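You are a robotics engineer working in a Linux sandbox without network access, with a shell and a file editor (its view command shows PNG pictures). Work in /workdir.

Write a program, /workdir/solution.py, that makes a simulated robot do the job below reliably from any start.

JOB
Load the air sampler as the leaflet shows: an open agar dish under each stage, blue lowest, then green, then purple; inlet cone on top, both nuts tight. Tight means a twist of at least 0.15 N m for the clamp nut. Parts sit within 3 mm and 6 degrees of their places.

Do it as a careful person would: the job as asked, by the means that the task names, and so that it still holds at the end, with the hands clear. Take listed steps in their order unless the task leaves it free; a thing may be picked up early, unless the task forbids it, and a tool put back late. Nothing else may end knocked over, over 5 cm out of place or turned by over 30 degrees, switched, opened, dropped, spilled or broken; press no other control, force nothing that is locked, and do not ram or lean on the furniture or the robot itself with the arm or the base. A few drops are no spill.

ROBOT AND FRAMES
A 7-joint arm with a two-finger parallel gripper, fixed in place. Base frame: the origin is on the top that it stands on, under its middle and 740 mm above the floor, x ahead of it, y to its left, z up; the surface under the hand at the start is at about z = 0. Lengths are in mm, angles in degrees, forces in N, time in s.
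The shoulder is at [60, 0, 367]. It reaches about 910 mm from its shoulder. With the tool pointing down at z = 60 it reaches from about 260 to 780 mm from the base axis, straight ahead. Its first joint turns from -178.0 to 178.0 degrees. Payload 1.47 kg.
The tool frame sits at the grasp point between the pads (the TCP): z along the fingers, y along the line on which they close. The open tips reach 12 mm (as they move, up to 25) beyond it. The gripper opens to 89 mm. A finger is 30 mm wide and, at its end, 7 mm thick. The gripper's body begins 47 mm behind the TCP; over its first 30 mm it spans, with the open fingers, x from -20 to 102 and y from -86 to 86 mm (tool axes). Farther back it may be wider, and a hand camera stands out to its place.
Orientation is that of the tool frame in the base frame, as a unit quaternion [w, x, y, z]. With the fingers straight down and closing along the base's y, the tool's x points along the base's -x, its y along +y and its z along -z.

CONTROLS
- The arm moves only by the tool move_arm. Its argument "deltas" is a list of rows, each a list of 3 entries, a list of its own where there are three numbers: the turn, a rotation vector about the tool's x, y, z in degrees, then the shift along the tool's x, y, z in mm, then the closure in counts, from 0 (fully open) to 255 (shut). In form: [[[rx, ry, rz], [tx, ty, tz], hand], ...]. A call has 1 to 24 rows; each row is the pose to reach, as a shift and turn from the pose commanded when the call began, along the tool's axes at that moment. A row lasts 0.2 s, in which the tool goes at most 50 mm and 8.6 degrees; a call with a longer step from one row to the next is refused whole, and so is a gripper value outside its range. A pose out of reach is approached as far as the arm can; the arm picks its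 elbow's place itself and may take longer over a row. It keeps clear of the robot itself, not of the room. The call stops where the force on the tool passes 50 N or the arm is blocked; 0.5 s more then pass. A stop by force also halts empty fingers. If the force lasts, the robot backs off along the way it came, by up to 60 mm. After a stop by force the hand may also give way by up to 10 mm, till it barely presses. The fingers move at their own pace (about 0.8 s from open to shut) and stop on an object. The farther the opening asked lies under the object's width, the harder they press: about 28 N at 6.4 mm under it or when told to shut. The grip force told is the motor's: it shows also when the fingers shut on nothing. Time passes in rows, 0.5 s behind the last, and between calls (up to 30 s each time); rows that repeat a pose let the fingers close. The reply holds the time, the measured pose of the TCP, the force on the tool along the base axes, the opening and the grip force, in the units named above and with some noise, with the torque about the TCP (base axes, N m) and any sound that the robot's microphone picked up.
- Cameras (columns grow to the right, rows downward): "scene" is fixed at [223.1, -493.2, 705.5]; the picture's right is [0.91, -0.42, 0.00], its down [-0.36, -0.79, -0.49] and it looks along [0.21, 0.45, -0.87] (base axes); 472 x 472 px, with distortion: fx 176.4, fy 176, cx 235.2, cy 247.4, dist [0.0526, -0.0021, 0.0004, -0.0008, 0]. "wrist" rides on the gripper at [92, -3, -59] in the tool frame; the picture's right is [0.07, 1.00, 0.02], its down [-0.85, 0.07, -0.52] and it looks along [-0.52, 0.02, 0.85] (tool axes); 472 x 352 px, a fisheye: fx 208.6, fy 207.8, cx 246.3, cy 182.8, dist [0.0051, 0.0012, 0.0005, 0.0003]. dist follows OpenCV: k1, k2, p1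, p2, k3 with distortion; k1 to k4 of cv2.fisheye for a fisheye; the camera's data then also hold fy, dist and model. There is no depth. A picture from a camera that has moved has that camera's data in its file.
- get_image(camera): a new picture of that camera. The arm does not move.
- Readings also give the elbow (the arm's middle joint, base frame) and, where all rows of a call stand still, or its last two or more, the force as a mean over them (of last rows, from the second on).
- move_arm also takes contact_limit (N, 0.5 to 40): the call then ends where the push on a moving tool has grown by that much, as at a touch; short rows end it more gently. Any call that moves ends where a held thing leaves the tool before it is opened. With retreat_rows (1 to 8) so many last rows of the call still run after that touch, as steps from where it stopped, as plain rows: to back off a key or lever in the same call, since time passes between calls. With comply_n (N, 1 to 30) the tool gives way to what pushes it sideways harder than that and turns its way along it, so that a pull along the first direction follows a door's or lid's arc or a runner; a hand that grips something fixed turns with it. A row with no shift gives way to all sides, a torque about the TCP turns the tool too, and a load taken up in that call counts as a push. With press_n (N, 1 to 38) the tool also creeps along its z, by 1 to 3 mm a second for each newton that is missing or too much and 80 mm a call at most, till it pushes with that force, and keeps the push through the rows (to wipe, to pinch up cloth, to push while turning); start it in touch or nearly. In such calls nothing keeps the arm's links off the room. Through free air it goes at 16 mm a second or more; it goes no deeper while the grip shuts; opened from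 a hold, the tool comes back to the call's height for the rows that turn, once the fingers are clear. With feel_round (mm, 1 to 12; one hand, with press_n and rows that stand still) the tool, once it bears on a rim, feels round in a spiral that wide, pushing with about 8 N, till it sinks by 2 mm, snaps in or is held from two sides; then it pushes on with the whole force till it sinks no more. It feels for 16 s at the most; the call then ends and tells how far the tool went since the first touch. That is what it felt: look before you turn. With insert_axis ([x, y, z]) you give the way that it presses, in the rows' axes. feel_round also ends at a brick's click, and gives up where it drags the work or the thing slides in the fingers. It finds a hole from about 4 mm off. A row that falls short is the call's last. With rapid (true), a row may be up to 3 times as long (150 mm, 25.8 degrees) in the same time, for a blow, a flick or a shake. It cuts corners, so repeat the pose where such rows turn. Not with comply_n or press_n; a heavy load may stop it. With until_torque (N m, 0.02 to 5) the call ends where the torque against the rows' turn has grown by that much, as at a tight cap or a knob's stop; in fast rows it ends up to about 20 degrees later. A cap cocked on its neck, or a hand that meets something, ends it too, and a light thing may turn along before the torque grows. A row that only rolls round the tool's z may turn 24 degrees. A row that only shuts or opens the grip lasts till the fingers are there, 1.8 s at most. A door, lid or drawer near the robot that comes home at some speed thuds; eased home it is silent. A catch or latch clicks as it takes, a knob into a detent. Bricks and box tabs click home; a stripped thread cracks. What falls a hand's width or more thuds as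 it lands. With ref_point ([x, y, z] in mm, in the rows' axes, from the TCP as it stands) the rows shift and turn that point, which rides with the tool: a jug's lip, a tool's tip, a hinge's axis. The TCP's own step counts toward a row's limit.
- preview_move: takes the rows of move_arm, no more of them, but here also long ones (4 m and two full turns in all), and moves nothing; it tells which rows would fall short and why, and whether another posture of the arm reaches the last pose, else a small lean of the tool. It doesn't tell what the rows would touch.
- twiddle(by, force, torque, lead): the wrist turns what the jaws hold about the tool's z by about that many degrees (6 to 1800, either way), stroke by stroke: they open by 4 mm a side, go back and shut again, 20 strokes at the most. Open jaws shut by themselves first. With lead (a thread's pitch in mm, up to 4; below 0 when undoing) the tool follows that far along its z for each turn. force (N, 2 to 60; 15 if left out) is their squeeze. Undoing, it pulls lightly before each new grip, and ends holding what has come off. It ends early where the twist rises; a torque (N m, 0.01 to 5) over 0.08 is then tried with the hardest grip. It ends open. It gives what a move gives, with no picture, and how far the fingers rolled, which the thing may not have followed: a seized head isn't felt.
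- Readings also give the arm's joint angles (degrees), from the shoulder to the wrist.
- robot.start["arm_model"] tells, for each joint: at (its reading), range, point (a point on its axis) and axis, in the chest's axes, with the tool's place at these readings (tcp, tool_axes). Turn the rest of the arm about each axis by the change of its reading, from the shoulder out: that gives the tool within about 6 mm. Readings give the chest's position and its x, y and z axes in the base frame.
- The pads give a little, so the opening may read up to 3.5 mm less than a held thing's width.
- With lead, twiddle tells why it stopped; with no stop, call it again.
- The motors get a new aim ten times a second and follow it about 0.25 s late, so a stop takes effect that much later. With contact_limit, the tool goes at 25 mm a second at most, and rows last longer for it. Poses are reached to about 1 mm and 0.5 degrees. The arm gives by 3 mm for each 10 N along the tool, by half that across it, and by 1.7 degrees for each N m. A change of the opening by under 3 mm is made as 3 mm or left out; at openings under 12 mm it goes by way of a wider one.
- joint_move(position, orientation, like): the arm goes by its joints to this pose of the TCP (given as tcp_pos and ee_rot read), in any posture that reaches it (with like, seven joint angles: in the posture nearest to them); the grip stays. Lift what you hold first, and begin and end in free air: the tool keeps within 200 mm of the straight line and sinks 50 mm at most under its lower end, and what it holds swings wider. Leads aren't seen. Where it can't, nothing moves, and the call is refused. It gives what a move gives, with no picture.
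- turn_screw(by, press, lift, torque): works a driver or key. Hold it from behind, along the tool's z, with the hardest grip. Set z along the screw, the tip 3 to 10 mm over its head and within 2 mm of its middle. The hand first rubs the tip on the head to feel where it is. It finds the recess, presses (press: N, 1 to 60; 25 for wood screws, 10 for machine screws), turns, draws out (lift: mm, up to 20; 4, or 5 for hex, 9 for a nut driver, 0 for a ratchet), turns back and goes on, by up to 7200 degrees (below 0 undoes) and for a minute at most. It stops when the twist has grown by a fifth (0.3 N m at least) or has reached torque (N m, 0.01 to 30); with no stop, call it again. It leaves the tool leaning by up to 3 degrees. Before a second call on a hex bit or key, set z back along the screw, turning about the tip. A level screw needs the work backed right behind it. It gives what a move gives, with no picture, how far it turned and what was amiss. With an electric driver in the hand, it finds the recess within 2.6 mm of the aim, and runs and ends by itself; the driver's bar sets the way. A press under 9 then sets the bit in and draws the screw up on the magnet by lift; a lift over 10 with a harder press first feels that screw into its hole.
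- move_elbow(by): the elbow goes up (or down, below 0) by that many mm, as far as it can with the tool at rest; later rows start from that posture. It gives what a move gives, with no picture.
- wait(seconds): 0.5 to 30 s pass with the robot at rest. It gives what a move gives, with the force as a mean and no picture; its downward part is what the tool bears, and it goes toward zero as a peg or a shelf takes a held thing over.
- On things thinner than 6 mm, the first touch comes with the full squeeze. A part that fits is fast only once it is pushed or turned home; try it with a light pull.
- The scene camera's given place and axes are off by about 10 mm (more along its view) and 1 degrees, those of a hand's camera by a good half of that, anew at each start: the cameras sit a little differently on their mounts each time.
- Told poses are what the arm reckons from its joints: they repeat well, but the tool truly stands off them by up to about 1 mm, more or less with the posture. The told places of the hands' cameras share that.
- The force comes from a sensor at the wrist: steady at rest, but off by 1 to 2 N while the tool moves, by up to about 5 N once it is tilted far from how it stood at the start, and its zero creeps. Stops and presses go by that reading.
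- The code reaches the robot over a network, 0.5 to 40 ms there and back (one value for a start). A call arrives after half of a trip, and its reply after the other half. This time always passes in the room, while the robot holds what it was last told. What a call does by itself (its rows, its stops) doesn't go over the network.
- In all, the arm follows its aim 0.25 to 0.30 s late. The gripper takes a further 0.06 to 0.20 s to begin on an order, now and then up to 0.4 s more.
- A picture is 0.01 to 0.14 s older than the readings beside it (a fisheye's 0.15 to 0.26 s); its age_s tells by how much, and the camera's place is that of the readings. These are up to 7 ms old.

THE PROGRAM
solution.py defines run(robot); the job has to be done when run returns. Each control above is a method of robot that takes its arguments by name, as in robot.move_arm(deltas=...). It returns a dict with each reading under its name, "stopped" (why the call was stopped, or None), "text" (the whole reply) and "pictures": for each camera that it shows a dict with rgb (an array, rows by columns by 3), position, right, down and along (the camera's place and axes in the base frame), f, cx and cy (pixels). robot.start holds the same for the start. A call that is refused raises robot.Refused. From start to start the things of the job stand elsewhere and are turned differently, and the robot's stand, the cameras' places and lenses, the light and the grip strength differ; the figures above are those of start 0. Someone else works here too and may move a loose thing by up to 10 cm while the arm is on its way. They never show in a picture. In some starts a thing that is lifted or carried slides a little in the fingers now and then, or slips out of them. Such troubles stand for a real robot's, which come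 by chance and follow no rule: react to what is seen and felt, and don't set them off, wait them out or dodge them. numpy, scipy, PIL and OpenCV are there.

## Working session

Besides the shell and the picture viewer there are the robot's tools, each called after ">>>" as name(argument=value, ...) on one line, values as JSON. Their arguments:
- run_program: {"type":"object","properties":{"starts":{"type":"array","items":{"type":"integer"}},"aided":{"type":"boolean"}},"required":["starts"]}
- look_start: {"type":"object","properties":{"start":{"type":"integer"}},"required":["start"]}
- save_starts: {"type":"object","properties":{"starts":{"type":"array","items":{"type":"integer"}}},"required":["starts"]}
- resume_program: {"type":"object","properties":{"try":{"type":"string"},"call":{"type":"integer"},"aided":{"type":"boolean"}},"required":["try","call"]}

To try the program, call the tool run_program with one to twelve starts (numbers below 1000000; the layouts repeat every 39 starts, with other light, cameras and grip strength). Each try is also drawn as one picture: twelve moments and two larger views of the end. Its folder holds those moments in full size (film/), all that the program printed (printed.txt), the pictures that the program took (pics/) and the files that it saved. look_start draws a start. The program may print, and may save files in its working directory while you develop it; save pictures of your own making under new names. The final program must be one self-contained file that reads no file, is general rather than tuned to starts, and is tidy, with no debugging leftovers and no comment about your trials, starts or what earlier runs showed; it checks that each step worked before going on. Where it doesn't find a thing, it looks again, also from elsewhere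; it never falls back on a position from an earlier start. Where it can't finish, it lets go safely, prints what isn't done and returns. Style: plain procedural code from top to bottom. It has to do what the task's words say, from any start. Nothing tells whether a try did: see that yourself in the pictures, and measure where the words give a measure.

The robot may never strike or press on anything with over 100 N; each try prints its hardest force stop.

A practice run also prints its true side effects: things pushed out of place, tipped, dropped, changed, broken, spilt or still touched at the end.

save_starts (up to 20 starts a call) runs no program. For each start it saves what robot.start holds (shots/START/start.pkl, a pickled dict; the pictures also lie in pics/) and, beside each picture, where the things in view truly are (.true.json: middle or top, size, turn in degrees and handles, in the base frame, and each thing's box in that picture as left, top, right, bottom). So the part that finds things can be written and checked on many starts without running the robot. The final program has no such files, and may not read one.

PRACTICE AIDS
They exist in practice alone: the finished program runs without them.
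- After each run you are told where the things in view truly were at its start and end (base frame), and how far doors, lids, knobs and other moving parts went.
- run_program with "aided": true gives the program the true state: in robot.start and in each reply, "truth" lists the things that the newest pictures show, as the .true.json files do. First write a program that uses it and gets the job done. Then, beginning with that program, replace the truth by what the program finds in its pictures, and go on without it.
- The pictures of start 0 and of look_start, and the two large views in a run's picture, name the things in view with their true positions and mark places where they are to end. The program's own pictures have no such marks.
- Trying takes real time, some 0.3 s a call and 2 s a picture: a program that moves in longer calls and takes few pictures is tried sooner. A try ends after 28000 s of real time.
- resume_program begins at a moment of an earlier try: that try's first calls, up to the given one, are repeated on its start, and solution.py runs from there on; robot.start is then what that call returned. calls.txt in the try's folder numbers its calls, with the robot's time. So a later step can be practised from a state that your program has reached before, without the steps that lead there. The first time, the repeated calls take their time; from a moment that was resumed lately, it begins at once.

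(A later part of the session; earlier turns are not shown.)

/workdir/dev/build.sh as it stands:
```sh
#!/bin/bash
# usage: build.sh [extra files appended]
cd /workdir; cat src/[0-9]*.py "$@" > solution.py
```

```bash
cd /workdir && cat src/60_handling.py src/70_job.py; cat dev/summ.py dev/ed.py
```

```text
# ---------------------------------------------------------------- taking and setting down

def pick(thing):
    """Take a part from the table and lift it; give the way it was taken, or None if it is not in the hand."""
    planned = thing["pose"]
    for way in grasps(thing)[:8]:
        set_jaws(way["opening"])
        if not travel(way["joints"]):
            continue
        view = look()
        check_neighbours(thing, view)
        if not recognise(thing, view):
            break
        change = thing["pose"] @ np.linalg.inv(planned)
        hover, tool, *out = (change @ pose for pose in (way["hover"], way["tool"], *way["exit"]))
        if apart(tool, way["tool"]) > 12 or abs(heading(change[:3, 0])) > 12:
            return None
        if sweep_gap([hover, tool], hand_balls(way["opening"]), obstacles(thing)) < 1:
            return None
        if in_reach([tool] + out):
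            return way if grip(thing, view, hover, tool, out) else None
    thing["astray"] = True
    return None


def grip(thing, first_view, hover, tool, out):
    """Go down round a part, with a last look on the way, close on it and bring it out; tell whether it is held."""
    width, seen = GRIPS[shape(thing)][0], thing["pose"]
    glide(tool @ frame((0, 0, -60)))
    glide(tool @ frame((0, 0, -GRIPS[shape(thing)][2] - 12)), 5, contact_limit=5)
    view = look()
    if recognise(thing, view) and apart(thing["pose"], seen) < 4:
        fit([thing], [first_view, view], (3, 3, 0.6, 0.01, 0.01, 3), (3, 2, 2, 1.5, 1.5), np.linalg.inv(seen) @ on_table(seen))
        change = thing["pose"] @ np.linalg.inv(seen)
        glide(change @ tool @ frame((0, 0, -6)), 4, contact_limit=5)
        glide(change @ tool, 2, contact_limit=4)
        if length(way_to(change @ tool)[1]) < 2.5:
            opening = rig["opening"]
            if abs(set_jaws(width - (6 if thing["kind"] == "dish" else 8)) - width + 1) < 3 and rig["reading"]["grasp_force"] > 8:
                hold(thing)
                if all(glide(change @ pose, 15) for pose in out) and rig["held"]:
                    return True
            let_go(opening)
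    glide(hover)
    return False


def hold(thing):
    """Note that a part is in the hand, drawn to the middle by the fingers."""
    in_hand = np.linalg.inv(tool_now()) @ thing["pose"]
    rig.update({"held": thing, "in hand": moved(in_hand, (0, -in_hand[1, 3], 0))})


def let_go(opening):
    rig["held"] = None
    set_jaws(opening)


def see_in_hand(view):
    """Find how the held part sits between the fingers, also after it has slid or swung; tell whether it shows."""
    thing = rig["held"]
    if not thing:
        return False
    eared = shape(thing) in EARED
    pads = view["tool"] @ frame((0, 0, finger_tip(view["opening"]) - GRIPS[shape(thing)][2] / 2))
    pivot = np.linalg.inv(thing["pose"]) @ pads
    best, change, shows = -1, np.zeros(6), False
    for k, jolt in enumerate([change, *np.random.default_rng(0).normal(0, (2.5, 0, 2.5, 0, 4, 3 * eared), (30, 6))]):
        thing["pose"] = pads @ nudge((change + jolt) * (1, 0, 1, 0, 1, 1) if k % 2 else jolt * (1.5, 0, 1.5, 0, 0, 1)) @ np.linalg.inv(pivot)
        fit([thing], [view], (3, 0.1, 3, 0.1, 0.1, 0.1 + 5 * eared), (8, 6, 4), pivot)
        fit([thing], [view], (5, 0.15, 5, 0.3, 8, 0.1 + 5 * eared), (3, 2, 2, 1.5), pivot)
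        found = change_of(np.linalg.inv(pads) @ thing["pose"] @ pivot)
        score = likeness(thing, view) - 0.015 * length(found)
        if score > best + 0.01:
            best, change, shows = score, found, likeness(thing, view) > 0.4
    if not eared and abs(change[0]) < 1.6:
        sight = placed(np.linalg.inv(pads), camera(view)[:3, 3])
        change[:3] -= sight * change[0] / sight[0]
    thing["pose"] = pads @ nudge(change * shows) @ np.linalg.inv(pivot)
    rig["in hand"] = np.linalg.inv(view["tool"]) @ thing["pose"]
    return shows


def carry(targets, lift):
    """Bring the held part to a height over the handiest of some poses; give that pose, or None."""
    balls, solid, ways = hand_balls(GRIPS[shape(rig["held"])][0] + 10), obstacles(), []
    for target in targets:
        tool = target @ np.linalg.inv(rig["in hand"])
        room = sweep_gap([moved(tool, (0, 0, lift)), moved(tool, (0, 0, 6))], balls, solid)
        way = best_descent(moved(tool, (0, 0, lift)), tool, balls, solid) if room > 1 else None
        if way:
            ways.append((way["cost"] + 600 / (min(room, 16) + 1), way, target))
    for _, way, target in sorted(ways, key=lambda found: found[0])[:5]:
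        if rig["held"] and travel(way["joints"]) and rig["held"] and in_reach([way["tool"]]):
            return target
    return None


def lower(target, height, step, force, gain=1.0):
    """Bring the held part to a height over a pose, or into touch before that; give the height that it reached.

    The gain is the share of its sideways miss that is made good on the way.
    """
    tool = moved(target, (0, 0, height)) @ np.linalg.inv(rig["in hand"])
    straight = moved(tool_now(), (0, 0, (tool - tool_now())[2, 3]))
    glide(straight @ nudge(gain * change_of(np.linalg.inv(straight) @ tool)), step, contact_limit=force)
    return (tool_now() @ rig["in hand"] - target)[2, 3]


def free_places():
    """Places on the table amid the things but clear of them, where a part can be taken from straight above."""
    points = np.array([over_table(b, r, rig["table"])[:3, 3] for b in range(-100, 101, 3) for r in range(290, 560, 20)])
    inside = np.array([cv2.pointPolygonTest(rig["work area"], point[:2].tolist(), True) for point in points])
    merit = np.minimum(gaps(points + (0, 0, 8), 0, obstacles()), 115) + np.minimum(inside - 30, 0) - length(points - tool_now()[:3, 3]) / 25
    places = []
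    for _ in range(6):
        places.append(points[merit.argmax()])
        merit[length(points - places[-1]) < 60] = -np.inf
    return places


def park():
    """Stand the held part on a free place of the table, or failing that on whatever is under it, and draw the hand back."""
    thing = rig["held"]
    for place in free_places():
        standing = stance(thing, rig["in hand"])
        target = carry([upright(*place, yaw) @ standing for yaw in range(0, 360, 20)], 70)
        if target is not None:
            view = look()
            see_in_hand(view)
            check_neighbours(thing, view)
            if rig["held"] and lower(target, 8, 5, 4) < 10 and rig["held"] and lower(target, -5, 1.5, 3) < 6:
                break
            lower(target, 70, 25, 20)
        if not rig["held"]:
            return
    else:
        glide(moved(tool_now(), (0, 0, rig["table"] - 5 - thing["pose"][2, 3])), 3, contact_limit=3)
    let_go(GRIPS[shape(thing)][0] + 16)
    glide(tool_now() @ frame((0, 0, -75)))
    thing.update(astray=lean(thing["pose"]) > 4 or thing["pose"][2, 3] > rig["table"] + 4, pose=on_table(thing["pose"]))


def side_force():
    """What pushes the tool sideways, beyond what the sensor read in free air."""
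    return np.subtract(rig["reading"]["wrist_force"], rig["idle force"]) * (1, 1, 0)


def line_up(target, height):
    """Bring the held part to a height over a pose, as nearly onto its line as it will go without bearing on a rod."""
    if (tool_now() @ rig["in hand"] - target)[2, 3] > height + 9:
        lower(target, height + 5, 5, 5)
    for above in (0.6, 0.3, 0):
        lower(target, height + above, 1.5, 8, 0.8)
        if apart(tool_now() @ rig["in hand"], target) < 0.5 or length(side_force()) > 1.2:
            break
    for _ in range(3):
        push = length(side_force())
        if push > 1.2:
            glide(moved(tool_now(), side_force() / push * min(0.9 + 0.4 * push, 2.5)), 1.5)


def feel_down(target, top, bottom, enough, touches):
    """Lower the held part through a narrow stretch by light touches, each time where it is likeliest to pass.

    The heights count from the target; tell whether the part got lower than enough.
    """
    twist = 3 * (shape(rig["held"]) in EARED)
    aims = np.mgrid[-4:4.1:0.25, -4:4.1:0.25, 0:1, -twist:twist + 0.1:0.5].reshape(4, -1).T
    doubt = np.column_stack([aims[:, :3] @ target[:3, :3].T @ tool_now()[:3, :2] * (0.6, 1), aims[:, 3]])
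    chance, height = 1 / (1 + length(doubt) ** 2) ** 1.5, top
    for touch in range(touches):
        aim = aims[chance.argmax()]
        line_up(target @ upright(*aim), height + 2)
        height = lower(target, bottom, 0.6, min(2 + 0.25 * touch, 3), 0)
        if height < enough or not rig["held"]:
            return bool(rig["held"])
        blocked = change_of(np.linalg.inv(target) @ rig["held"]["pose"])[[0, 1, 2, 5]] * (1, 1, 0, bool(twist))
        entered = height < top - 2.5
        chance *= 1 - 0.8 * np.exp(-(length(aims - blocked) / (0.7 if entered else 1.2)) ** 4)
        chance *= 1 - 0.5 * np.exp(-length(aims - aim) ** 4)
        if entered:
            chance *= 0.1 + np.exp(-(length(aims - blocked) / 2) ** 4)
    return False


def feel_home(target, top, touches):
    """Lower the held part from over a pose into it; a stage has to pass both the rods' shoulders and the dish's rim."""
    thing = rig["held"]
    if shape(thing) != "stage":
        return feel_down(target, top, -3, min(top / 2, 3), touches)
    if not feel_down(target, top, top - 19, top - 17.5, touches):
        return False
    on_rods = upright(*thing["pose"][:2, 3], target[2, 3], heading(thing["pose"][:3, 0]))
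    return feel_down(on_rods, 10, -3, 4, 2 * touches)


def insert(along, entry, rest):
    """Set the held part into its seat on the sampler; tell whether it sits there."""
    thing, pump = rig["held"], loose("pump")[0]
    yaws = range(0, 360, 180 if shape(thing) in EARED else 5)
    target = carry([pump["pose"] @ upright(along, 0, rest, yaw) for yaw in yaws], OVER_RODS - rest)
    if target is None:
        return False
    seat = np.linalg.inv(pump["pose"]) @ target
    for touches in (5, 8, 12):
        view = look()
        rig["idle force"] = rig["reading"]["wrist_force"]
        if not see_in_hand(view) or not pump_in_place(view):
            break
        if feel_home(target, entry - rest, touches) and seated(thing, seat, look()):
            return True
        if not rig["held"]:
            break
        glide(moved(tool_now(), (0, 0, OVER_RODS - (thing["pose"] - pump["pose"])[2, 3])), 4)
    if rig["held"]:
        return False
    let_go(GRIPS[shape(thing)][0] + 12)
    withdraw()
    return seated(thing, seat, look())


def pump_in_place(view):
    """Whether the pump still stands where it was measured."""
    pump = loose("pump")[0]
    known = pump["pose"]
    fit([pump], [view])
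    there = likeness(pump, view) > 0.3 and apart(pump["pose"], known) < 4
    pump["pose"] = known
    return there


def seated(thing, seat, view):
    """Whether a picture shows a part level in its seat; if so, it counts as a part of the sampler from then on."""
    known, target, held = thing["pose"], loose("pump")[0]["pose"] @ seat, thing is rig["held"]
    thing["pose"] = known if held else target
    fit([thing], [view], (2, 2, 0.5, 2, 2, 3), (7, 5, 4, 3, 2, 2, 1.5, 1.5))
    there = likeness(thing, view) > 0.38 and length((thing["pose"] - target)[:3, 3]) < 3 + 2 * held and lean(thing["pose"]) < 5
    thing.update(pose=target if there else known, seat=seat)
    if not there:
        del thing["seat"]
    return there


def release(thing):
    """Leave the held part in its seat, a nut run down to just above the cone; tell whether it stays there."""
    if thing["kind"] == "nut":
        thing["seat"] = moved(thing["seat"], (0, 0, -screw(THREAD - 0.5)[0]))
    else:
        let_go(GRIPS[shape(thing)][0] + 12)
    withdraw()
    return seated(thing, thing["seat"], look())


def screw(turns):
    """Turn the nut between the fingers until it is tight or has made so many turns; give the turns made and the twist reached."""
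    rig["held"], made = None, 0
    while made < turns - 0.05:
        reply = call("twiddle", by=min(1800, 360 * (turns - made)), lead=1, torque=TIGHT)
        rig["opening"] = reply["opening"]
        made += reply["fingers rolled"] / 360
        if reply["stopped"] or reply["fingers rolled"] < 6:
            told = re.search(r"at about ([0-9.]+) N m", str(reply["stopped"]))
            return made, float(told[1]) if told else TIGHT * ("rose to the torque" in str(reply["stopped"]))
    return made, 0


def tighten(nut):
    """Put the fingers round a nut on its rod and screw it tight; give the turns made and the twist reached."""
    set_jaws(GRIPS["nut"][0] + 11)
    balls, solid = hand_balls(rig["opening"]), obstacles(nut)
    tools = [grasp_pose(nut, heading(loose("pump")[0]["pose"][:3, 0]) + yaw, 0) for yaw in (0, 180)]
    ways = [best_descent(moved(tool, (0, 0, 55)), tool, balls, solid) for tool in tools]
    for way in sorted(filter(None, ways), key=lambda way: way["cost"]):
        if travel(way["joints"]) and pump_in_place(look()):
            result = screw(THREAD + 3) if glide(way["tool"], 4, contact_limit=5) else (0, 0)
            withdraw()
            return result
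    return 0, 0


def withdraw():
    """Lift the open hand straight off the sampler."""
    follow_pump()
    glide(moved(tool_now(), (0, 0, 12)), 5, contact_limit=8)
    glide(moved(tool_now(), (0, 0, rig["table"] + 235 - tool_now()[2, 3])))


# ---------------------------------------------------------------- the job

def next_part(kind):
    """The handiest loose part of a kind, or None; parts that are missing or have gone astray are looked for first."""
    if not loose(kind):
        take_stock(tour())
    for thing in loose(kind):
        if thing["astray"]:
            find_again(thing)
    return min(loose(kind), key=lambda t: 200 * t["tries"] + apart(t["pose"], loose("pump")[0]["pose"]), default=None)


def load(kind, along, entry, rest):
    """Fetch a part of this kind and fit it to the sampler; tell whether that worked."""
    for _ in range(15):
        thing = next_part(kind)
        if not thing:
            continue
        way = pick(thing)
        if way:
            see_in_hand(look())
            if rig["held"] and way["direct"] and insert(along, entry, rest) and (not rig["held"] or release(thing)):
                return True
            if rig["held"]:
                park()
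            if not way["direct"]:
                continue
            measure_pump()
        thing["astray"] |= bool(way or thing["tries"])
        thing["tries"] += 1
    return False


def tighten_both():
    """Tighten the nuts in turn until one of them no longer gives; tell whether both are tight."""
    nuts = sorted((t for t in things if t["kind"] == "nut" and "seat" in t), key=lambda nut: apart(nut["pose"], tool_now()) - 50 * nut["seat"][2, 3])
    other_twist = 0
    for nut in nuts * 3:
        turns, twist = tighten(nut)
        if min(twist, other_twist) >= 0.17 and turns < 0.1:
            return True
        other_twist = twist
    return False


def assemble():
    """Load and clamp the sampler, striking each step off the list once it is checked."""
    if not survey():
        return
    rig["to do"].pop(0)
    for step in STACK:
        if not load(*step):
            return
        rig["to do"].pop(0)
    if not tighten_both():
        return
    rig["to do"].pop(0)
    views = [look()] + pump_views((90, 270))
    tops = [(t, t["seat"]) for t in things if t["kind"] in ("cone", "nut")]
    if all(any(seated(thing, seat, view) for view in views) for thing, seat in tops):
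        rig["to do"].pop(0)


def run(robot):
    things.clear()
    rig.update(robot=robot, reading=robot.start, opening=WIDE_OPEN, held=None, table=-5.0, mount=np.eye(4), tours=0)
    rig["to do"] = ["find the pump"] + [f"fit a {kind}" + " stage" * (kind in SHAPES) for kind, *_ in STACK]
    rig["to do"] += ["tighten both nuts", "see the cone and the nuts in place"]
    try:
        assemble()
    except robot.Refused as refusal:
        print("The robot refused a move:", refusal)
    if rig["held"]:
        park()
    glide(moved(tool_now(), (0, 0, 40)), contact_limit=10)
    if rig["to do"]:
        print("Not done:", "; ".join(rig["to do"]))
import sys,glob,re
for d in sorted(glob.glob(f'/workdir/runs/{sys.argv[1]}_*'),key=lambda d:int(d.split('start')[1])):
    out=[];n=0;odd=[]
    for l in open(d+'/trace.txt'):
        if m:=re.search(r' load\((\w+)',l): out.append(' '+m[1][:2]+':')
        if 'lower() ->' in l and 'STOP' in l: n+=1
        if 'feel_down()' in l: out.append(f"{n}{'' if 'True' in l else 'X'},"); n=0
        if 'pick -> None' in l: out.append('p!')
        if re.search(r'grip\(.*False',l): out.append('g!')
        if ' park(' in l: out.append('P'); 
        if 'park ->' in l: n=0
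        if 'find_again(' in l: out.append('F')
        if 'take_stock' in l: out.append('T')
        if 'insert -> False' in l: out.append('i!')
        if re.search(r'see_in_hand.*-> False',l): out.append('h!')
        if re.search(r'seated.*-> False',l): out.append('s!')
        if re.search(r'pump_in_place.*-> False',l): out.append('m!')
        if re.search(r'recognise.*-> False',l): out.append('r!')
        if m:=re.search(r"tighten -> \['(.*)', '(.*)'\]",l): out.append(f' {m[1]}/{m[2]}')
        if ('!' in l and 'twiddle fingers' not in l) or 'travel(' in l or 'in_reach(' in l or 'sound' in l: odd.append(' '.join(l.split())[:170])
        if 'END' in l: out.append(' t'+l.split()[1])
    print(d.split('/')[-1],''.join(out))
    for o in odd[:int(sys.argv[2]) if len(sys.argv)>2 else 4]: print('     ',o)
import glob
def sub(f,a,b):
    f=glob.glob('/workdir/src/'+f+'*')[0] if f[0].isdigit() else '/workdir/'+f
    s=open(f).read(); assert s.count(a)==1,(f,a,s.count(a)); open(f,'w').write(s.replace(a,b))
def redef(f,name,new):
    f=glob.glob('/workdir/src/'+f+'*')[0]; s=open(f).read()+'\n\n'; a=s.index('def '+name+'('); b=s.index('\n\n\n',a)
    open(f,'w').write((s[:a]+(new.strip('\n')+s[b:] if new else s[b+3:])).rstrip('\n')+'\n')
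```

```bash
cd /workdir && cat dev/trace.py dev/truth.py dev/topple.py dev/e7.py dev/resume.py dev/e5.py
```

```text
# ======== development trace (never part of the final file)
import pickle, time, traceback
np.set_printoptions(suppress=True, precision=1, linewidth=200)
LOG=[]; DEPTH=[0]; NCALL=[0]; TRUE={}
def _v(T): return np.r_[T[:3,3],Rotation.from_matrix(T[:3,:3]).as_rotvec(degrees=True)]
def _p(T): return f"{T[:3,3]} y{heading(T[:3,0]):.1f} l{lean(T):.1f}"
OUT=[]
def say(*a): OUT.append(f"{NCALL[0]:4d} {rig['reading']['time']:6.1f} "+'  '*DEPTH[0]+' '.join(str(x) for x in a))
def _s(x):
    if isinstance(x,dict):
        if 'kind' in x: return x['kind']+'@'+_p(x['pose'])
        if 'rgb' in x: return f"view{x.get('n')}"
        if 'cost' in x: return f"way cost{x['cost']:.0f} lean{lean(x['tool']):.0f} direct={x.get('direct')}"
    if isinstance(x,np.ndarray): return _p(x) if x.shape==(4,4) else str(x)
    if isinstance(x,tuple): return str([_s(y) for y in x])
    if isinstance(x,list): return f'[{len(x)}]'
    if isinstance(x,float): return f'{x:.2f}'
    return str(x)
def traced(name,before=False,extra=None,args=True,only=None):
    if name not in globals(): return
    f=globals()[name]
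    def g(*a,**k):
        s=name+'('+(', '.join(map(_s,a[:args if type(args)==int else 9])) if args else '')+')'
        if before: say(s)
        DEPTH[0]+=1
        try: r=f(*a,**k)
        finally: DEPTH[0]-=1
        if only is None or only(r): say(name if before else s,'->',_s(r),extra(*a) if extra else '')
        return r
    globals()[name]=g
class Spy:
    def __init__(s,r): s.r=r; s.start=r.start; s.Refused=r.Refused
    def __getattr__(s,n):
        def f(**k):
            NCALL[0]+=1
            try: r=getattr(s.r,n)(**k)
            except s.r.Refused as e: say('!REFUSED',n,str(e)[:90]); raise
            odd=[l for l in r['text'].split('\n') if l and l.split(':')[0] not in('stops so far','time','tcp_pos','ee_rot','wrist_force','mean force','moment','opening','grasp_force','joint angles','elbow','chest position','chest axes',"joints allow a turn about the tool's z of")]
            if n=='get_image':
                LOG.append(dict(pic=r['pictures']['wrist'],tool=tool_now(),opening=rig['reading']['opening'],truth=r.get('truth'),q=joints_now(),call=NCALL[0],tag=' '.join(x.name for x in traceback.extract_stack() if x.name in NAMED),
                    state=pickle.loads(pickle.dumps((things,{k:v for k,v in rig.items() if k not in('robot','reading')})))))
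                for t in r.get('truth') or []:
                    if t['tilt']>6 and t['name']!='leaflet' and not rig['held']: say('!TRUE TILT',t['name'],t['centre'],t['tilt'])
            elif odd and n!='preview_move' and not (len(odd)==1 and 'by as much as was asked' in odd[0]): say('!',n,' | '.join(odd)[:260],r.get('tcp_pos'),'op',r.get('opening'),'g',r.get('grasp_force'))
            return r
        return f
NAMED='survey measure_pump find_again pick grip park insert load tighten tour release seated final_check'.split()
_look=look
def look():
    v=_look(); v['n']=len(LOG)-1; return v
def _true(thing):
    c=[t for t in map(true_thing,LOG[-1]['truth'] or []) if t and t['kind']==thing['kind']]
    if not c: return ''
    t=min(c,key=lambda t:length((t['pose']-thing['pose'])[:3,3]))
    return f"ERR{(thing['pose']-t['pose'])[:3,3]} yaw{wrap(2*(heading(thing['pose'][:3,0])-heading(t['pose'][:3,0])))/2*(thing['kind'] not in('dish','nut')):.1f} tilt{t['tilt']}"
def _F(): return f"F{rig['reading']['wrist_force']} M{rig['reading']['moment']} g{rig['reading']['grasp_force']}"+(' STOP' if rig['reading']['stopped'] else '')
for n in('load','pick','park','insert','find_again','tighten','survey','final_check'): traced(n,True)
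traced('grip',args=1,extra=lambda *a:f"op{rig['reading']['opening']} "+_F())
traced('measure_pump',extra=lambda:f"{_s(loose('pump')[0])} {_true(loose('pump')[0])} mount{np.round(_v(rig['mount']),2).tolist()} table{rig['table']:.1f}")
traced('take_stock',extra=lambda v:' '.join(f"{t['kind']}{t['pose'][:2,3].round().astype(int)}{t['score']:.2f}" for t in things))
traced('recognise',extra=lambda t,v:f"{_p(t['pose'])} like{likeness(t,v):.2f} {_true(t)}")
traced('see_in_hand',extra=lambda v,*a:f"{rig['in hand'][:3,3]} swing{np.degrees(rig['in hand'][:2,2])} like{likeness(rig['held'],v):.2f} {_true(rig['held'])}" if rig['held'] else 'EMPTY')
traced('screw')
traced('see_how_it_lies',extra=lambda t,v:f"{_p(t['pose'])} {_true(t)}")
traced('grasps',extra=lambda t:'')
traced('feel_down',args=False,extra=lambda T,*a:f"{a} off{np.round(tool_now()[:3,:2].T@(tool_now()@rig['in hand']-T)[:3,3],2).tolist()} {np.round((tool_now()@rig['in hand']-T)[:2,3],2).tolist()}")
_lk=likeness; LAST=[0]
def likeness(t,v):
    r=_lk(t,v); LAST[0]=(r,t['pose']); return r
traced('seated',extra=lambda t,s,v,*a:f"off{_v(np.linalg.inv(loose('pump')[0]['pose']@s)@LAST[0][1])} like{LAST[0][0]:.2f} {_true(t)}")
def _pf(v):
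    p=loose('pump')[0]; k=p['pose']; fit([p],[v]); s=f"off{np.round(_v(np.linalg.inv(k)@p['pose'])[[0,1,5]],2).tolist()} like{likeness(p,v):.2f} {_true(p)}"; p['pose']=k; return s
traced('pump_in_place',extra=_pf)
traced('carry',args=False)
traced('travel',only=lambda r:not r)
traced('in_reach',only=lambda r:not r)
traced('lower',args=False,extra=lambda T,h,*a:f"of {h} miss{(tool_now()@rig['in hand']-T)[:2,3]} "+_F())
_run=run
def run(robot):
    t0=time.process_time()
    try: _run(Spy(robot))
    finally:
        say('END cpu',round(time.process_time()-t0),'pictures',len(LOG)); pickle.dump(LOG,open('log.pkl','wb')); open('trace.txt','w').write('\n'.join(OUT)+'\n')
NAMES={'blood agar dish':'dish','fine sieve stage':'blue','medium sieve stage':'green','coarse sieve stage':'purple','inlet cone':'cone','clamp nut':'nut','sampler pump':'pump','leaflet':'leaflet'}
def true_thing(t):
    k=NAMES.get(t['name'])
    if not k: return None
    P=upright(*t['centre'][:2],t['foot_top_z'][0],t['yaw'])
    if k=='leaflet':
        P=P@upright(0,0,0,90)
        if P[:2,0]@P[:2,3]<0: P=P@upright(0,0,0,180)
        P=P@frame((-96,0,0))
    return dict(kind=k,pose=P,tilt=t['tilt'])
def merge_truth(lst,into):
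    for t in lst:
        t=true_thing(t)
        if t and not any(o['kind']==t['kind'] and length(o['pose'][:3,3]-t['pose'][:3,3])<4 for o in into): into.append(t)

def topple(thing,tilt):
    """dev: lay a part down at about this tilt"""
    g0,s0=grasps,stance
    def gr(t):
        ws=(approach(t,grasp_pose(t,heading(t['pose'][:3,0])+a,-60),obstacles(t)) for a in (range(0,360,10) if shape(t)!='stage' else (0,180,10,190,-10,170)))
        ws=[w for w in ws if w and abs(w['tool'][:3,1]@t['pose'][:3,2])<.1]
        return sorted(ws,key=lambda w:w['cost']+20*abs(lean(st(t,np.linalg.inv(w['tool'])@t['pose']))-tilt))
    def st(t,h):
        hand,part,P=hand_balls(GRIPS[shape(t)][0]),part_balls(t,h),[]
        for p in range(-62,63):
            T=frame(rotation=tool_down(0,p))
            if lowest(T,hand)>lowest(T,part)-1: P.append(moved(T@h,-np.r_[(T@h)[:2,3],lowest(T,part)]))
        return min(P,key=lambda p:abs(lean(p)-tilt))
    globals().update(grasps=gr,stance=st)
    try:
        if pick(thing) or pick(thing): see_in_hand(look()); rig['held'] and park(); return True
    finally: globals().update(grasps=g0,stance=s0)
def begin(robot):
    things.clear(); rig.update(robot=Spy(robot), reading=robot.start, opening=WIDE_OPEN, held=None, table=-5.0, mount=np.eye(4), tours=0)
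def dump(): pickle.dump(LOG,open('log.pkl','wb')); open('trace.txt','w').write('\n'.join(OUT)+'\n')
def tilts(): return [(t['name'][:6],t['centre'],t['tilt'],t['yaw']) for t in LOG[-1]['truth'] if t['tilt']>5 and t['name']!='leaflet'] if LOG[-1]['truth'] else 'no truth'

def run(robot):
    begin(robot)
    def fake(*a):
        t=rig['held']; say('WOULD INSERT',t['kind'],tilts()); print('righted',t['kind'],round(rig['reading']['time']),tilts()); park(); return True
    globals()['insert']=fake
    try:
        survey()
        n=loose('nut')[0]; loose('nut')[1]['tries']=50
        for thing,steps in ((n,(90,)),(n,(90,180)),(loose('green')[0],(180,)),(loose('purple')[0],(180,))):
            for s in steps:
                if topple(thing,s): find_again(thing); print('toppled',thing['kind'],round(lean(thing['pose'])),round(rig['reading']['time']),tilts())
            thing['tries']=0
            if not load(thing['kind'],0,0,0): print('FAILED',thing['kind'])
    finally: dump()

def take_up(robot,run_dir,view):
    L=pickle.load(open(f'/workdir/runs/{run_dir}/log.pkl','rb')); T,R=L[view]['state']; things[:]=T; rig.update(R); rig.update(robot=Spy(robot),reading=robot.start)
    return L

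def run(robot):
    robot=Spy(robot); things.clear()
    rig.update(robot=robot, reading=robot.start, opening=WIDE_OPEN, held=None, table=-5.0, mount=np.eye(4), tours=0)
    rng=np.random.default_rng(int(abs(robot.start['tcp_pos'][1])*10))
    try:
        survey()
        for rnd in range(2):
          for thing in loose('dish','blue','green','purple','cone','nut'):
            if thing.get('skip') or not any(t is thing for t in things): continue
            way=pick(thing) or (any(t is thing for t in things) and pick(thing))
            if not way: continue
            see_in_hand(look())
            if not rig['held']: continue
            T=None
            for place in free_places():
                T=carry([upright(*place,yaw) for yaw in range(0,360,20)],200)
                if T is not None or not rig['held']: break
            if T is None:
                if rig['held']: park()
                continue
            a=rng.uniform(0,6.28); d=np.array([np.cos(a),np.sin(a),0]); tilt=rng.normal(0,12,3)*(1,1,0)*rnd
            glide(tool_now()@nudge(np.r_[-d*150,tilt])) if sweep_gap([tool_now(),tool_now()@frame(-d*150)],hand_balls(60),obstacles())>50 else None
            rows=[row(shift=d*40)]; rig['held']=None; rig['opening']=GRIPS[shape(thing)][0]+16
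            call('move_arm',deltas=rows+[row(shift=d*40*k) for k in (2,3,4)])
            thing['pose']=on_table(tool_now()); p0=thing['pose'][:2,3].copy()
            set_jaws(WIDE_OPEN); look()
            c=[t for t in LOG[-1]['truth'] if NAMES.get(t['name'])==thing['kind'] and not any(o is not thing and o['kind']==thing['kind'] and length(o['pose'][:2,3]-t['centre'][:2])<15 for o in things)]
            if not c: print(rnd,thing['kind'],'not in view'); thing['skip']=1; continue
            t=c[0]; print(rnd,thing['kind'],t['centre'],'tilt',t['tilt'],'off',round(length(p0-t['centre'][:2])))
            thing['pose']=on_table(true_thing(t)['pose']); thing['skip']=t['tilt']>5
            if thing['skip']:
                pl=thing['pose'][:3,3]-SHOULDER
                for h,roll in ((220,0),(130,0),(130,100),(130,-100)):
                    q=postures(over_table(heading(pl),length(pl[:2]),h,roll))[:1]
                    if len(q) and arm_gaps(q,hand_balls(WIDE_OPEN),obstacles())[0]>20 and travel(q[0]): look(); print('   view',len(LOG)-1)
    finally:
        pickle.dump(LOG,open('log.pkl','wb')); open('trace.txt','w').write('\n'.join(OUT)+'\n')
```

```bash
cd /workdir && dev/build.sh dev/truth.py dev/trace.py dev/topple.py dev/e7.py && python3 -c "import ast;ast.parse(open('solution.py').read())" && echo ok
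```

```text
ok
```

>>> run_program(starts=[26], aided=true)

```text
start 26: the program ran to its end; ended at 850 s after 575 calls; force stops 0; side effects: none; picture: runs/024_start26/film.png
truly, at the start (base frame, mm): blood agar dish middle [89.0, 549.0, 5.0], turned -175.0 degrees; fine sieve stage middle [326.0, 246.0, 10.0], turned 11.0 degrees; blood agar dish middle [293.0, 570.0, 5.0], turned -153.0 degrees; medium sieve stage middle [240.0, -51.0, 10.0], turned 84.0 degrees; blood agar dish middle [260.0, 657.0, 5.0], turned -80.0 degrees; coarse sieve stage middle [141.0, 282.0, 10.0], turned 101.0 degrees; inlet cone middle [426.0, 111.0, 23.0], turned 157.0 degrees; clamp nut middle [370.0, 318.0, 7.0], turned -176.0 degrees; clamp nut middle [113.0, 628.0, 7.0], turned -15.0 degrees; leaflet middle [531.0, 489.0, 131.0], turned -81.0 degrees; sampler pump middle [257.0, 388.0, 77.0], turned -44.0 degrees
truly, at the end (base frame, mm): blood agar dish middle [89.0, 549.0, 5.0], turned -175.0 degrees; fine sieve stage middle [325.0, 254.0, 10.0], turned 11.0 degrees; blood agar dish middle [293.0, 570.0, 5.0], turned -153.0 degrees; medium sieve stage middle [306.0, 155.0, 10.0], turned -140.0 degrees; blood agar dish middle [260.0, 657.0, 5.0], turned -80.0 degrees; coarse sieve stage middle [81.0, 310.0, 10.0], turned 80.0 degrees; inlet cone middle [427.0, 111.0, 23.0], turned 157.0 degrees; clamp nut middle [370.0, 318.0, 7.0], turned -176.0 degrees; clamp nut middle [184.0, 535.0, 7.0], turned -56.0 degrees; sampler pump middle [257.0, 388.0, 77.0], turned -44.0 degrees
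toppled nut 90 140 [('clamp ', [179.0, 540.0, 11.0], 90, -171.0)]
righted nut 245 []
toppled nut 90 310 [('clamp ', [182.0, 540.0, 11.0], 90, 11.0)]
righted nut 440 []
toppled green 180 510 [('medium', [334.0, 187.0, 10.0], 180, -127.0)]
righted green 678 []
toppled purple 180 753 [('coarse', [84.0, 361.0, 10.0], 180, 94.0)]
righted purple 834 []
```

```bash
cd /workdir && dev/build.sh dev/truth.py dev/trace.py && python3 -c "import ast;ast.parse(open('solution.py').read())" && echo ok
```

```text
ok
```

>>> run_program(starts=[23,10,34,35,36,37,38,1,2,3,4,5], aided=true)

```text
start 23: the program ran to its end; ended at 931 s after 417 calls; force stops 0; side effects: none; picture: runs/025_start23/film.png
truly, at the start (base frame, mm): blood agar dish middle [591.0, -17.0, -2.0], turned -54.0 degrees; fine sieve stage middle [55.0, -332.0, 4.0], turned 139.0 degrees; blood agar dish middle [692.0, -117.0, -2.0], turned -44.0 degrees; medium sieve stage middle [329.0, -244.0, 4.0], turned 147.0 degrees; blood agar dish middle [548.0, -231.0, -2.0], turned 25.0 degrees; coarse sieve stage middle [285.0, 33.0, 4.0], turned -122.0 degrees; inlet cone middle [350.0, -421.0, 17.0], turned -86.0 degrees; clamp nut middle [626.0, 42.0, 0.0], turned 99.0 degrees; clamp nut middle [610.0, 140.0, 0.0], turned -173.0 degrees; sampler pump middle [460.0, -151.0, 70.0], turned -150.0 degrees; leaflet middle [626.0, -365.0, 125.0], turned -149.0 degrees
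truly, at the end (base frame, mm): fine sieve stage middle [460.0, -152.0, 66.0], turned -150.0 degrees; medium sieve stage middle [460.0, -151.0, 90.0], turned -150.0 degrees; coarse sieve stage middle [460.0, -151.0, 114.0], turned -150.0 degrees; inlet cone middle [460.0, -152.0, 151.0], turned -150.0 degrees; clamp nut middle [503.0, -126.0, 144.0], turned 102.0 degrees; clamp nut middle [416.0, -176.0, 144.0], turned 108.0 degrees; sampler pump middle [460.0, -151.0, 70.0], turned -150.0 degrees; leaflet middle [626.0, -365.0, 125.0], turned -149.0 degrees
Not done: tighten both nuts; see the cone and the nuts in place

start 10: the program ran to its end; ended at 883 s after 418 calls; force stops 0; side effects: none; picture: runs/025_start10/film.png
truly, at the start (base frame, mm): blood agar dish middle [471.0, 505.0, 3.0], turned 31.0 degrees; fine sieve stage middle [286.0, -89.0, 9.0], turned -123.0 degrees; blood agar dish middle [339.0, 632.0, 3.0], turned 162.0 degrees; medium sieve stage middle [131.0, 192.0, 9.0], turned 109.0 degrees; blood agar dish middle [489.0, 235.0, 3.0], turned 36.0 degrees; coarse sieve stage middle [365.0, 71.0, 9.0], turned -38.0 degrees; inlet cone middle [589.0, 12.0, 22.0], turned 175.0 degrees; clamp nut middle [296.0, 430.0, 5.0], turned 87.0 degrees; clamp nut middle [454.0, 282.0, 5.0], turned -72.0 degrees
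truly, at the end (base frame, mm): fine sieve stage middle [362.0, 279.0, 71.0], turned -89.0 degrees; medium sieve stage middle [362.0, 279.0, 95.0], turned 91.0 degrees; coarse sieve stage middle [362.0, 279.0, 119.0], turned 91.0 degrees; inlet cone middle [362.0, 278.0, 156.0], turned -90.0 degrees; clamp nut middle [362.0, 228.0, 149.0], turned 24.0 degrees; clamp nut middle [361.0, 328.0, 149.0], turned -31.0 degrees; sampler pump middle [362.0, 278.0, 75.0], turned -89.0 degrees; leaflet middle [673.0, 355.0, 130.0], turned -89.0 degrees

start 34: the program ran to its end; ended at 914 s after 434 calls; force stops 0; side effects: none; picture: runs/025_start34/film.png
truly, at the start (base frame, mm): blood agar dish middle [305.0, 282.0, 2.0], turned 150.0 degrees; fine sieve stage middle [473.0, 47.0, 8.0], turned -95.0 degrees; blood agar dish middle [163.0, 328.0, 2.0], turned 177.0 degrees; medium sieve stage middle [173.0, -246.0, 8.0], turned -77.0 degrees; blood agar dish middle [418.0, 232.0, 2.0], turned -125.0 degrees; coarse sieve stage middle [358.0, -117.0, 8.0], turned 81.0 degrees; inlet cone middle [391.0, -329.0, 21.0], turned 74.0 degrees; clamp nut middle [430.0, 374.0, 4.0], turned -138.0 degrees; clamp nut middle [219.0, 142.0, 4.0], turned 57.0 degrees; sampler pump middle [348.0, 62.0, 74.0], turned -78.0 degrees
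truly, at the end (base frame, mm): fine sieve stage middle [348.0, 61.0, 70.0], turned -77.0 degrees; medium sieve stage middle [348.0, 62.0, 94.0], turned 102.0 degrees; coarse sieve stage middle [348.0, 62.0, 118.0], turned 103.0 degrees; inlet cone middle [348.0, 63.0, 154.0], turned 102.0 degrees; clamp nut middle [359.0, 13.0, 148.0], turned 40.0 degrees; clamp nut middle [337.0, 111.0, 148.0], turned 88.0 degrees; sampler pump middle [348.0, 62.0, 74.0], turned -78.0 degrees; leaflet middle [622.0, 45.0, 128.0], turned -80.0 degrees

start 35: the program ran to its end; ended at 967 s after 499 calls; force stops 0; side effects: none; picture: runs/025_start35/film.png
truly, at the start (base frame, mm): blood agar dish middle [668.0, 324.0, 0.0], turned -47.0 degrees; fine sieve stage middle [307.0, 166.0, 6.0], turned 4.0 degrees; blood agar dish middle [717.0, 100.0, 0.0], turned 51.0 degrees; medium sieve stage middle [381.0, -72.0, 6.0], turned -143.0 degrees; blood agar dish middle [478.0, 414.0, 0.0], turned -75.0 degrees; coarse sieve stage middle [190.0, 16.0, 6.0], turned -36.0 degrees; inlet cone middle [462.0, -208.0, 19.0], turned -96.0 degrees; clamp nut middle [823.0, 316.0, 2.0], turned 139.0 degrees; clamp nut middle [727.0, 190.0, 2.0], turned -21.0 degrees; leaflet middle [816.0, -41.0, 126.0], turned -134.0 degrees; sampler pump middle [606.0, 118.0, 72.0], turned -98.0 degrees
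truly, at the end (base frame, mm): fine sieve stage middle [605.0, 119.0, 68.0], turned 82.0 degrees; medium sieve stage middle [605.0, 119.0, 91.0], turned -98.0 degrees; coarse sieve stage middle [605.0, 119.0, 115.0], turned 81.0 degrees; inlet cone middle [605.0, 118.0, 152.0], turned -99.0 degrees; clamp nut middle [598.0, 69.0, 146.0], turned 103.0 degrees; clamp nut middle [613.0, 168.0, 146.0], turned 40.0 degrees; sampler pump middle [605.0, 118.0, 72.0], turned -98.0 degrees; leaflet middle [816.0, -41.0, 126.0], turned -134.0 degrees

start 36: the program ran to its end; ended at 888 s after 424 calls; force stops 0; side effects: none; picture: runs/025_start36/film.png
truly, at the start (base frame, mm): blood agar dish middle [273.0, 381.0, 1.0], turned -175.0 degrees; fine sieve stage middle [263.0, -175.0, 6.0], turned -108.0 degrees; blood agar dish middle [468.0, 208.0, 1.0], turned 132.0 degrees; medium sieve stage middle [337.0, -47.0, 6.0], turned -31.0 degrees; blood agar dish middle [385.0, 289.0, 1.0], turned 130.0 degrees; coarse sieve stage middle [210.0, 43.0, 6.0], turned -103.0 degrees; inlet cone middle [449.0, -212.0, 19.0], turned -126.0 degrees; clamp nut middle [390.0, 363.0, 3.0], turned 40.0 degrees; clamp nut middle [447.0, 410.0, 3.0], turned 112.0 degrees; sampler pump middle [352.0, 134.0, 72.0], turned -92.0 degrees; leaflet middle [640.0, 180.0, 127.0], turned -96.0 degrees
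truly, at the end (base frame, mm): fine sieve stage middle [351.0, 135.0, 68.0], turned 88.0 degrees; medium sieve stage middle [352.0, 135.0, 92.0], turned 87.0 degrees; coarse sieve stage middle [352.0, 135.0, 116.0], turned -93.0 degrees; inlet cone middle [352.0, 134.0, 153.0], turned -93.0 degrees; clamp nut middle [354.0, 184.0, 147.0], turned 36.0 degrees; clamp nut middle [350.0, 84.0, 146.0], turned 52.0 degrees; sampler pump middle [352.0, 134.0, 72.0], turned -93.0 degrees; leaflet middle [640.0, 180.0, 127.0], turned -96.0 degrees

start 37: the program ran to its end; ended at 854 s after 394 calls; force stops 0; side effects: none; picture: runs/025_start37/film.png
truly, at the start (base frame, mm): blood agar dish middle [427.0, 294.0, 4.0], turned 29.0 degrees; fine sieve stage middle [305.0, -369.0, 10.0], turned -55.0 degrees; blood agar dish middle [604.0, 69.0, 4.0], turned -8.0 degrees; medium sieve stage middle [190.0, -229.0, 10.0], turned 61.0 degrees; blood agar dish middle [390.0, 101.0, 4.0], turned -44.0 degrees; coarse sieve stage middle [-10.0, -246.0, 10.0], turned -151.0 degrees; inlet cone middle [87.0, -375.0, 23.0], turned -73.0 degrees; clamp nut middle [544.0, 171.0, 6.0], turned 138.0 degrees; clamp nut middle [759.0, 124.0, 6.0], turned -12.0 degrees; leaflet middle [589.0, -260.0, 130.0], turned -133.0 degrees; sampler pump middle [420.0, -68.0, 76.0], turned -159.0 degrees
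truly, at the end (base frame, mm): fine sieve stage middle [420.0, -69.0, 72.0], turned 22.0 degrees; medium sieve stage middle [419.0, -69.0, 96.0], turned -159.0 degrees; coarse sieve stage middle [420.0, -68.0, 120.0], turned 22.0 degrees; inlet cone middle [419.0, -69.0, 156.0], turned 22.0 degrees; clamp nut middle [466.0, -50.0, 150.0], turned 107.0 degrees; clamp nut middle [373.0, -87.0, 150.0], turned -102.0 degrees; sampler pump middle [420.0, -68.0, 76.0], turned -159.0 degrees; leaflet middle [589.0, -260.0, 130.0], turned -133.0 degrees

start 38: the program ran to its end; ended at 901 s after 411 calls; force stops 0; side effects: none; picture: runs/025_start38/film.png
truly, at the start (base frame, mm): blood agar dish middle [461.0, 125.0, -3.0], turned 144.0 degrees; fine sieve stage middle [235.0, -33.0, 2.0], turned 62.0 degrees; blood agar dish middle [591.0, 177.0, -3.0], turned 2.0 degrees; medium sieve stage middle [45.0, -289.0, 2.0], turned 50.0 degrees; blood agar dish middle [747.0, 82.0, -3.0], turned 65.0 degrees; coarse sieve stage middle [252.0, -239.0, 2.0], turned 32.0 degrees; inlet cone middle [287.0, -410.0, 15.0], turned -137.0 degrees; clamp nut middle [540.0, -64.0, -1.0], turned -121.0 degrees; clamp nut middle [596.0, 40.0, -1.0], turned -92.0 degrees
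truly, at the end (base frame, mm): fine sieve stage middle [436.0, -132.0, 64.0], turned 42.0 degrees; medium sieve stage middle [437.0, -132.0, 88.0], turned -138.0 degrees; coarse sieve stage middle [437.0, -132.0, 112.0], turned 42.0 degrees; inlet cone middle [437.0, -132.0, 149.0], turned -138.0 degrees; clamp nut middle [474.0, -99.0, 143.0], turned -112.0 degrees; clamp nut middle [400.0, -166.0, 142.0], turned -144.0 degrees; sampler pump middle [437.0, -132.0, 68.0], turned -138.0 degrees; leaflet middle [608.0, -256.0, 123.0], turned -134.0 degrees

start 1: the program ran to its end; ended at 1517 s after 1069 calls; force stops 0; side effects: none; picture: runs/025_start1/film.png
truly, at the start (base frame, mm): blood agar dish middle [300.0, 347.0, -1.0], turned 119.0 degrees; fine sieve stage middle [394.0, -23.0, 5.0], turned -62.0 degrees; blood agar dish middle [85.0, 550.0, -1.0], turned 132.0 degrees; medium sieve stage middle [191.0, -289.0, 5.0], turned -118.0 degrees; blood agar dish middle [238.0, 423.0, -1.0], turned 70.0 degrees; coarse sieve stage middle [174.0, -5.0, 5.0], turned -59.0 degrees; inlet cone middle [373.0, -223.0, 18.0], turned -71.0 degrees; clamp nut middle [231.0, 548.0, 1.0], turned -67.0 degrees; clamp nut middle [331.0, 535.0, 1.0], turned -22.0 degrees; sampler pump middle [306.0, 169.0, 71.0], turned -73.0 degrees; leaflet middle [504.0, 211.0, 125.0], turned -73.0 degrees
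truly, at the end (base frame, mm): fine sieve stage middle [306.0, 170.0, 67.0], turned 107.0 degrees; medium sieve stage middle [307.0, 169.0, 91.0], turned 107.0 degrees; coarse sieve stage middle [306.0, 170.0, 115.0], turned 107.0 degrees; inlet cone middle [306.0, 170.0, 152.0], turned -73.0 degrees; clamp nut middle [291.0, 217.0, 146.0], turned 109.0 degrees
Not done: fit a nut; tighten both nuts; see the cone and the nuts in place

start 2: the program ran to its end; ended at 3040 s after 2121 calls; force stops 0; side effects: none; picture: runs/025_start2/film.png
truly, at the start (base frame, mm): blood agar dish middle [485.0, -288.0, -2.0], turned -7.0 degrees; fine sieve stage middle [170.0, -218.0, 3.0], turned -159.0 degrees; blood agar dish middle [620.0, -189.0, -2.0], turned -151.0 degrees; medium sieve stage middle [-99.0, -200.0, 3.0], turned 165.0 degrees; blood agar dish middle [708.0, -223.0, -2.0], turned 172.0 degrees; coarse sieve stage middle [185.0, -400.0, 3.0], turned -30.0 degrees; inlet cone middle [-7.0, -334.0, 16.0], turned 169.0 degrees; clamp nut middle [594.0, -239.0, 0.0], turned -149.0 degrees; clamp nut middle [451.0, 3.0, 0.0], turned -78.0 degrees; leaflet middle [405.0, -527.0, 124.0], turned -167.0 degrees; sampler pump middle [320.0, -302.0, 70.0], turned -126.0 degrees
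truly, at the end (base frame, mm): fine sieve stage middle [321.0, -303.0, 65.0], turned 54.0 degrees; blood agar dish middle [322.0, -304.0, 80.0], turned 106.0 degrees; medium sieve stage middle [-99.0, -200.0, 3.0], turned 165.0 degrees; blood agar dish middle [441.0, -154.0, -2.0], turned 175.0 degrees; coarse sieve stage middle [185.0, -400.0, 3.0], turned -30.0 degrees; inlet cone middle [-7.0, -334.0, 16.0], turned 169.0 degrees; clamp nut middle [594.0, -239.0, 0.0], turned -149.0 degrees; clamp nut middle [451.0, 3.0, 0.0], turned -78.0 degrees; sampler pump middle [320.0, -302.0, 70.0], turned -126.0 degrees; leaflet middle [405.0, -527.0, 124.0], turned -167.0 degrees
Not done: fit a dish; fit a green stage; fit a dish; fit a purple stage; fit a cone; fit a nut; fit a nut; tighten both nuts; see the cone and the nuts in place

start 3: the program ran to its end; ended at 897 s after 431 calls; force stops 0; side effects: none; picture: runs/025_start3/film.png
truly, at the start (base frame, mm): blood agar dish middle [663.0, 96.0, -2.0], turned 17.0 degrees; fine sieve stage middle [367.0, -227.0, 4.0], turned -12.0 degrees; blood agar dish middle [422.0, 263.0, -2.0], turned 171.0 degrees; medium sieve stage middle [303.0, -110.0, 4.0], turned -163.0 degrees; blood agar dish middle [707.0, 309.0, -2.0], turned 61.0 degrees; coarse sieve stage middle [480.0, -126.0, 4.0], turned 73.0 degrees; inlet cone middle [292.0, -352.0, 17.0], turned 126.0 degrees; clamp nut middle [634.0, 269.0, 0.0], turned -80.0 degrees; clamp nut middle [369.0, 147.0, 0.0], turned -163.0 degrees; sampler pump middle [432.0, 29.0, 70.0], turned -136.0 degrees; leaflet middle [656.0, -188.0, 125.0], turned -129.0 degrees
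truly, at the end (base frame, mm): fine sieve stage middle [432.0, 29.0, 66.0], turned 44.0 degrees; medium sieve stage middle [431.0, 29.0, 90.0], turned -136.0 degrees; coarse sieve stage middle [431.0, 30.0, 114.0], turned 44.0 degrees; inlet cone middle [431.0, 29.0, 151.0], turned -136.0 degrees; clamp nut middle [395.0, -6.0, 144.0], turned -171.0 degrees; clamp nut middle [467.0, 64.0, 144.0], turned -177.0 degrees; sampler pump middle [431.0, 29.0, 70.0], turned -136.0 degrees; leaflet middle [656.0, -188.0, 125.0], turned -129.0 degrees

start 4: the program ran to its end; ended at 943 s after 452 calls; force stops 0; side effects: none; picture: runs/025_start4/film.png
truly, at the start (base frame, mm): blood agar dish middle [277.0, 204.0, 6.0], turned 134.0 degrees; fine sieve stage middle [452.0, -138.0, 12.0], turned 35.0 degrees; blood agar dish middle [360.0, 300.0, 6.0], turned -153.0 degrees; medium sieve stage middle [205.0, -244.0, 12.0], turned 179.0 degrees; blood agar dish middle [240.0, 504.0, 6.0], turned -172.0 degrees; coarse sieve stage middle [218.0, -43.0, 12.0], turned 118.0 degrees; inlet cone middle [463.0, -329.0, 25.0], turned -31.0 degrees; clamp nut middle [109.0, 319.0, 8.0], turned -169.0 degrees; clamp nut middle [390.0, 224.0, 8.0], turned 150.0 degrees; sampler pump middle [355.0, 41.0, 78.0], turned -70.0 degrees; leaflet middle [608.0, 191.0, 132.0], turned -83.0 degrees; cover slip carton middle [712.0, -395.0, 11.0], turned -78.0 degrees
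truly, at the end (base frame, mm): fine sieve stage middle [355.0, 41.0, 74.0], turned -70.0 degrees; medium sieve stage middle [356.0, 42.0, 97.0], turned 110.0 degrees; coarse sieve stage middle [355.0, 41.0, 121.0], turned 110.0 degrees; inlet cone middle [355.0, 42.0, 158.0], turned -69.0 degrees; clamp nut middle [338.0, 88.0, 152.0], turned 97.0 degrees; clamp nut middle [372.0, -6.0, 152.0], turned -14.0 degrees; sampler pump middle [355.0, 41.0, 78.0], turned -70.0 degrees; leaflet middle [608.0, 191.0, 132.0], turned -83.0 degrees

start 5: the program ran to its end; ended at 1841 s after 1090 calls; force stops 0; side effects: none; picture: runs/025_start5/film.png
truly, at the start (base frame, mm): blood agar dish middle [328.0, 204.0, 0.0], turned -85.0 degrees; fine sieve stage middle [216.0, -115.0, 6.0], turned -142.0 degrees; blood agar dish middle [693.0, 241.0, 0.0], turned -2.0 degrees; medium sieve stage middle [297.0, -195.0, 6.0], turned 75.0 degrees; blood agar dish middle [592.0, 75.0, 0.0], turned 78.0 degrees; coarse sieve stage middle [188.0, 65.0, 6.0], turned -172.0 degrees; inlet cone middle [163.0, -407.0, 19.0], turned 7.0 degrees; clamp nut middle [575.0, 264.0, 2.0], turned 13.0 degrees; clamp nut middle [551.0, 176.0, 2.0], turned -135.0 degrees; sampler pump middle [461.0, 17.0, 72.0], turned -138.0 degrees
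truly, at the end (base frame, mm): fine sieve stage middle [461.0, 17.0, 68.0], turned -138.0 degrees; medium sieve stage middle [460.0, 16.0, 92.0], turned -137.0 degrees; coarse sieve stage middle [461.0, 17.0, 116.0], turned -138.0 degrees; inlet cone middle [460.0, 17.0, 153.0], turned 42.0 degrees; clamp nut middle [424.0, -17.0, 146.0], turned -62.0 degrees; clamp nut middle [497.0, 51.0, 146.0], turned -125.0 degrees; sampler pump middle [461.0, 17.0, 72.0], turned -137.0 degrees; leaflet middle [579.0, -267.0, 127.0], turned -146.0 degrees
```

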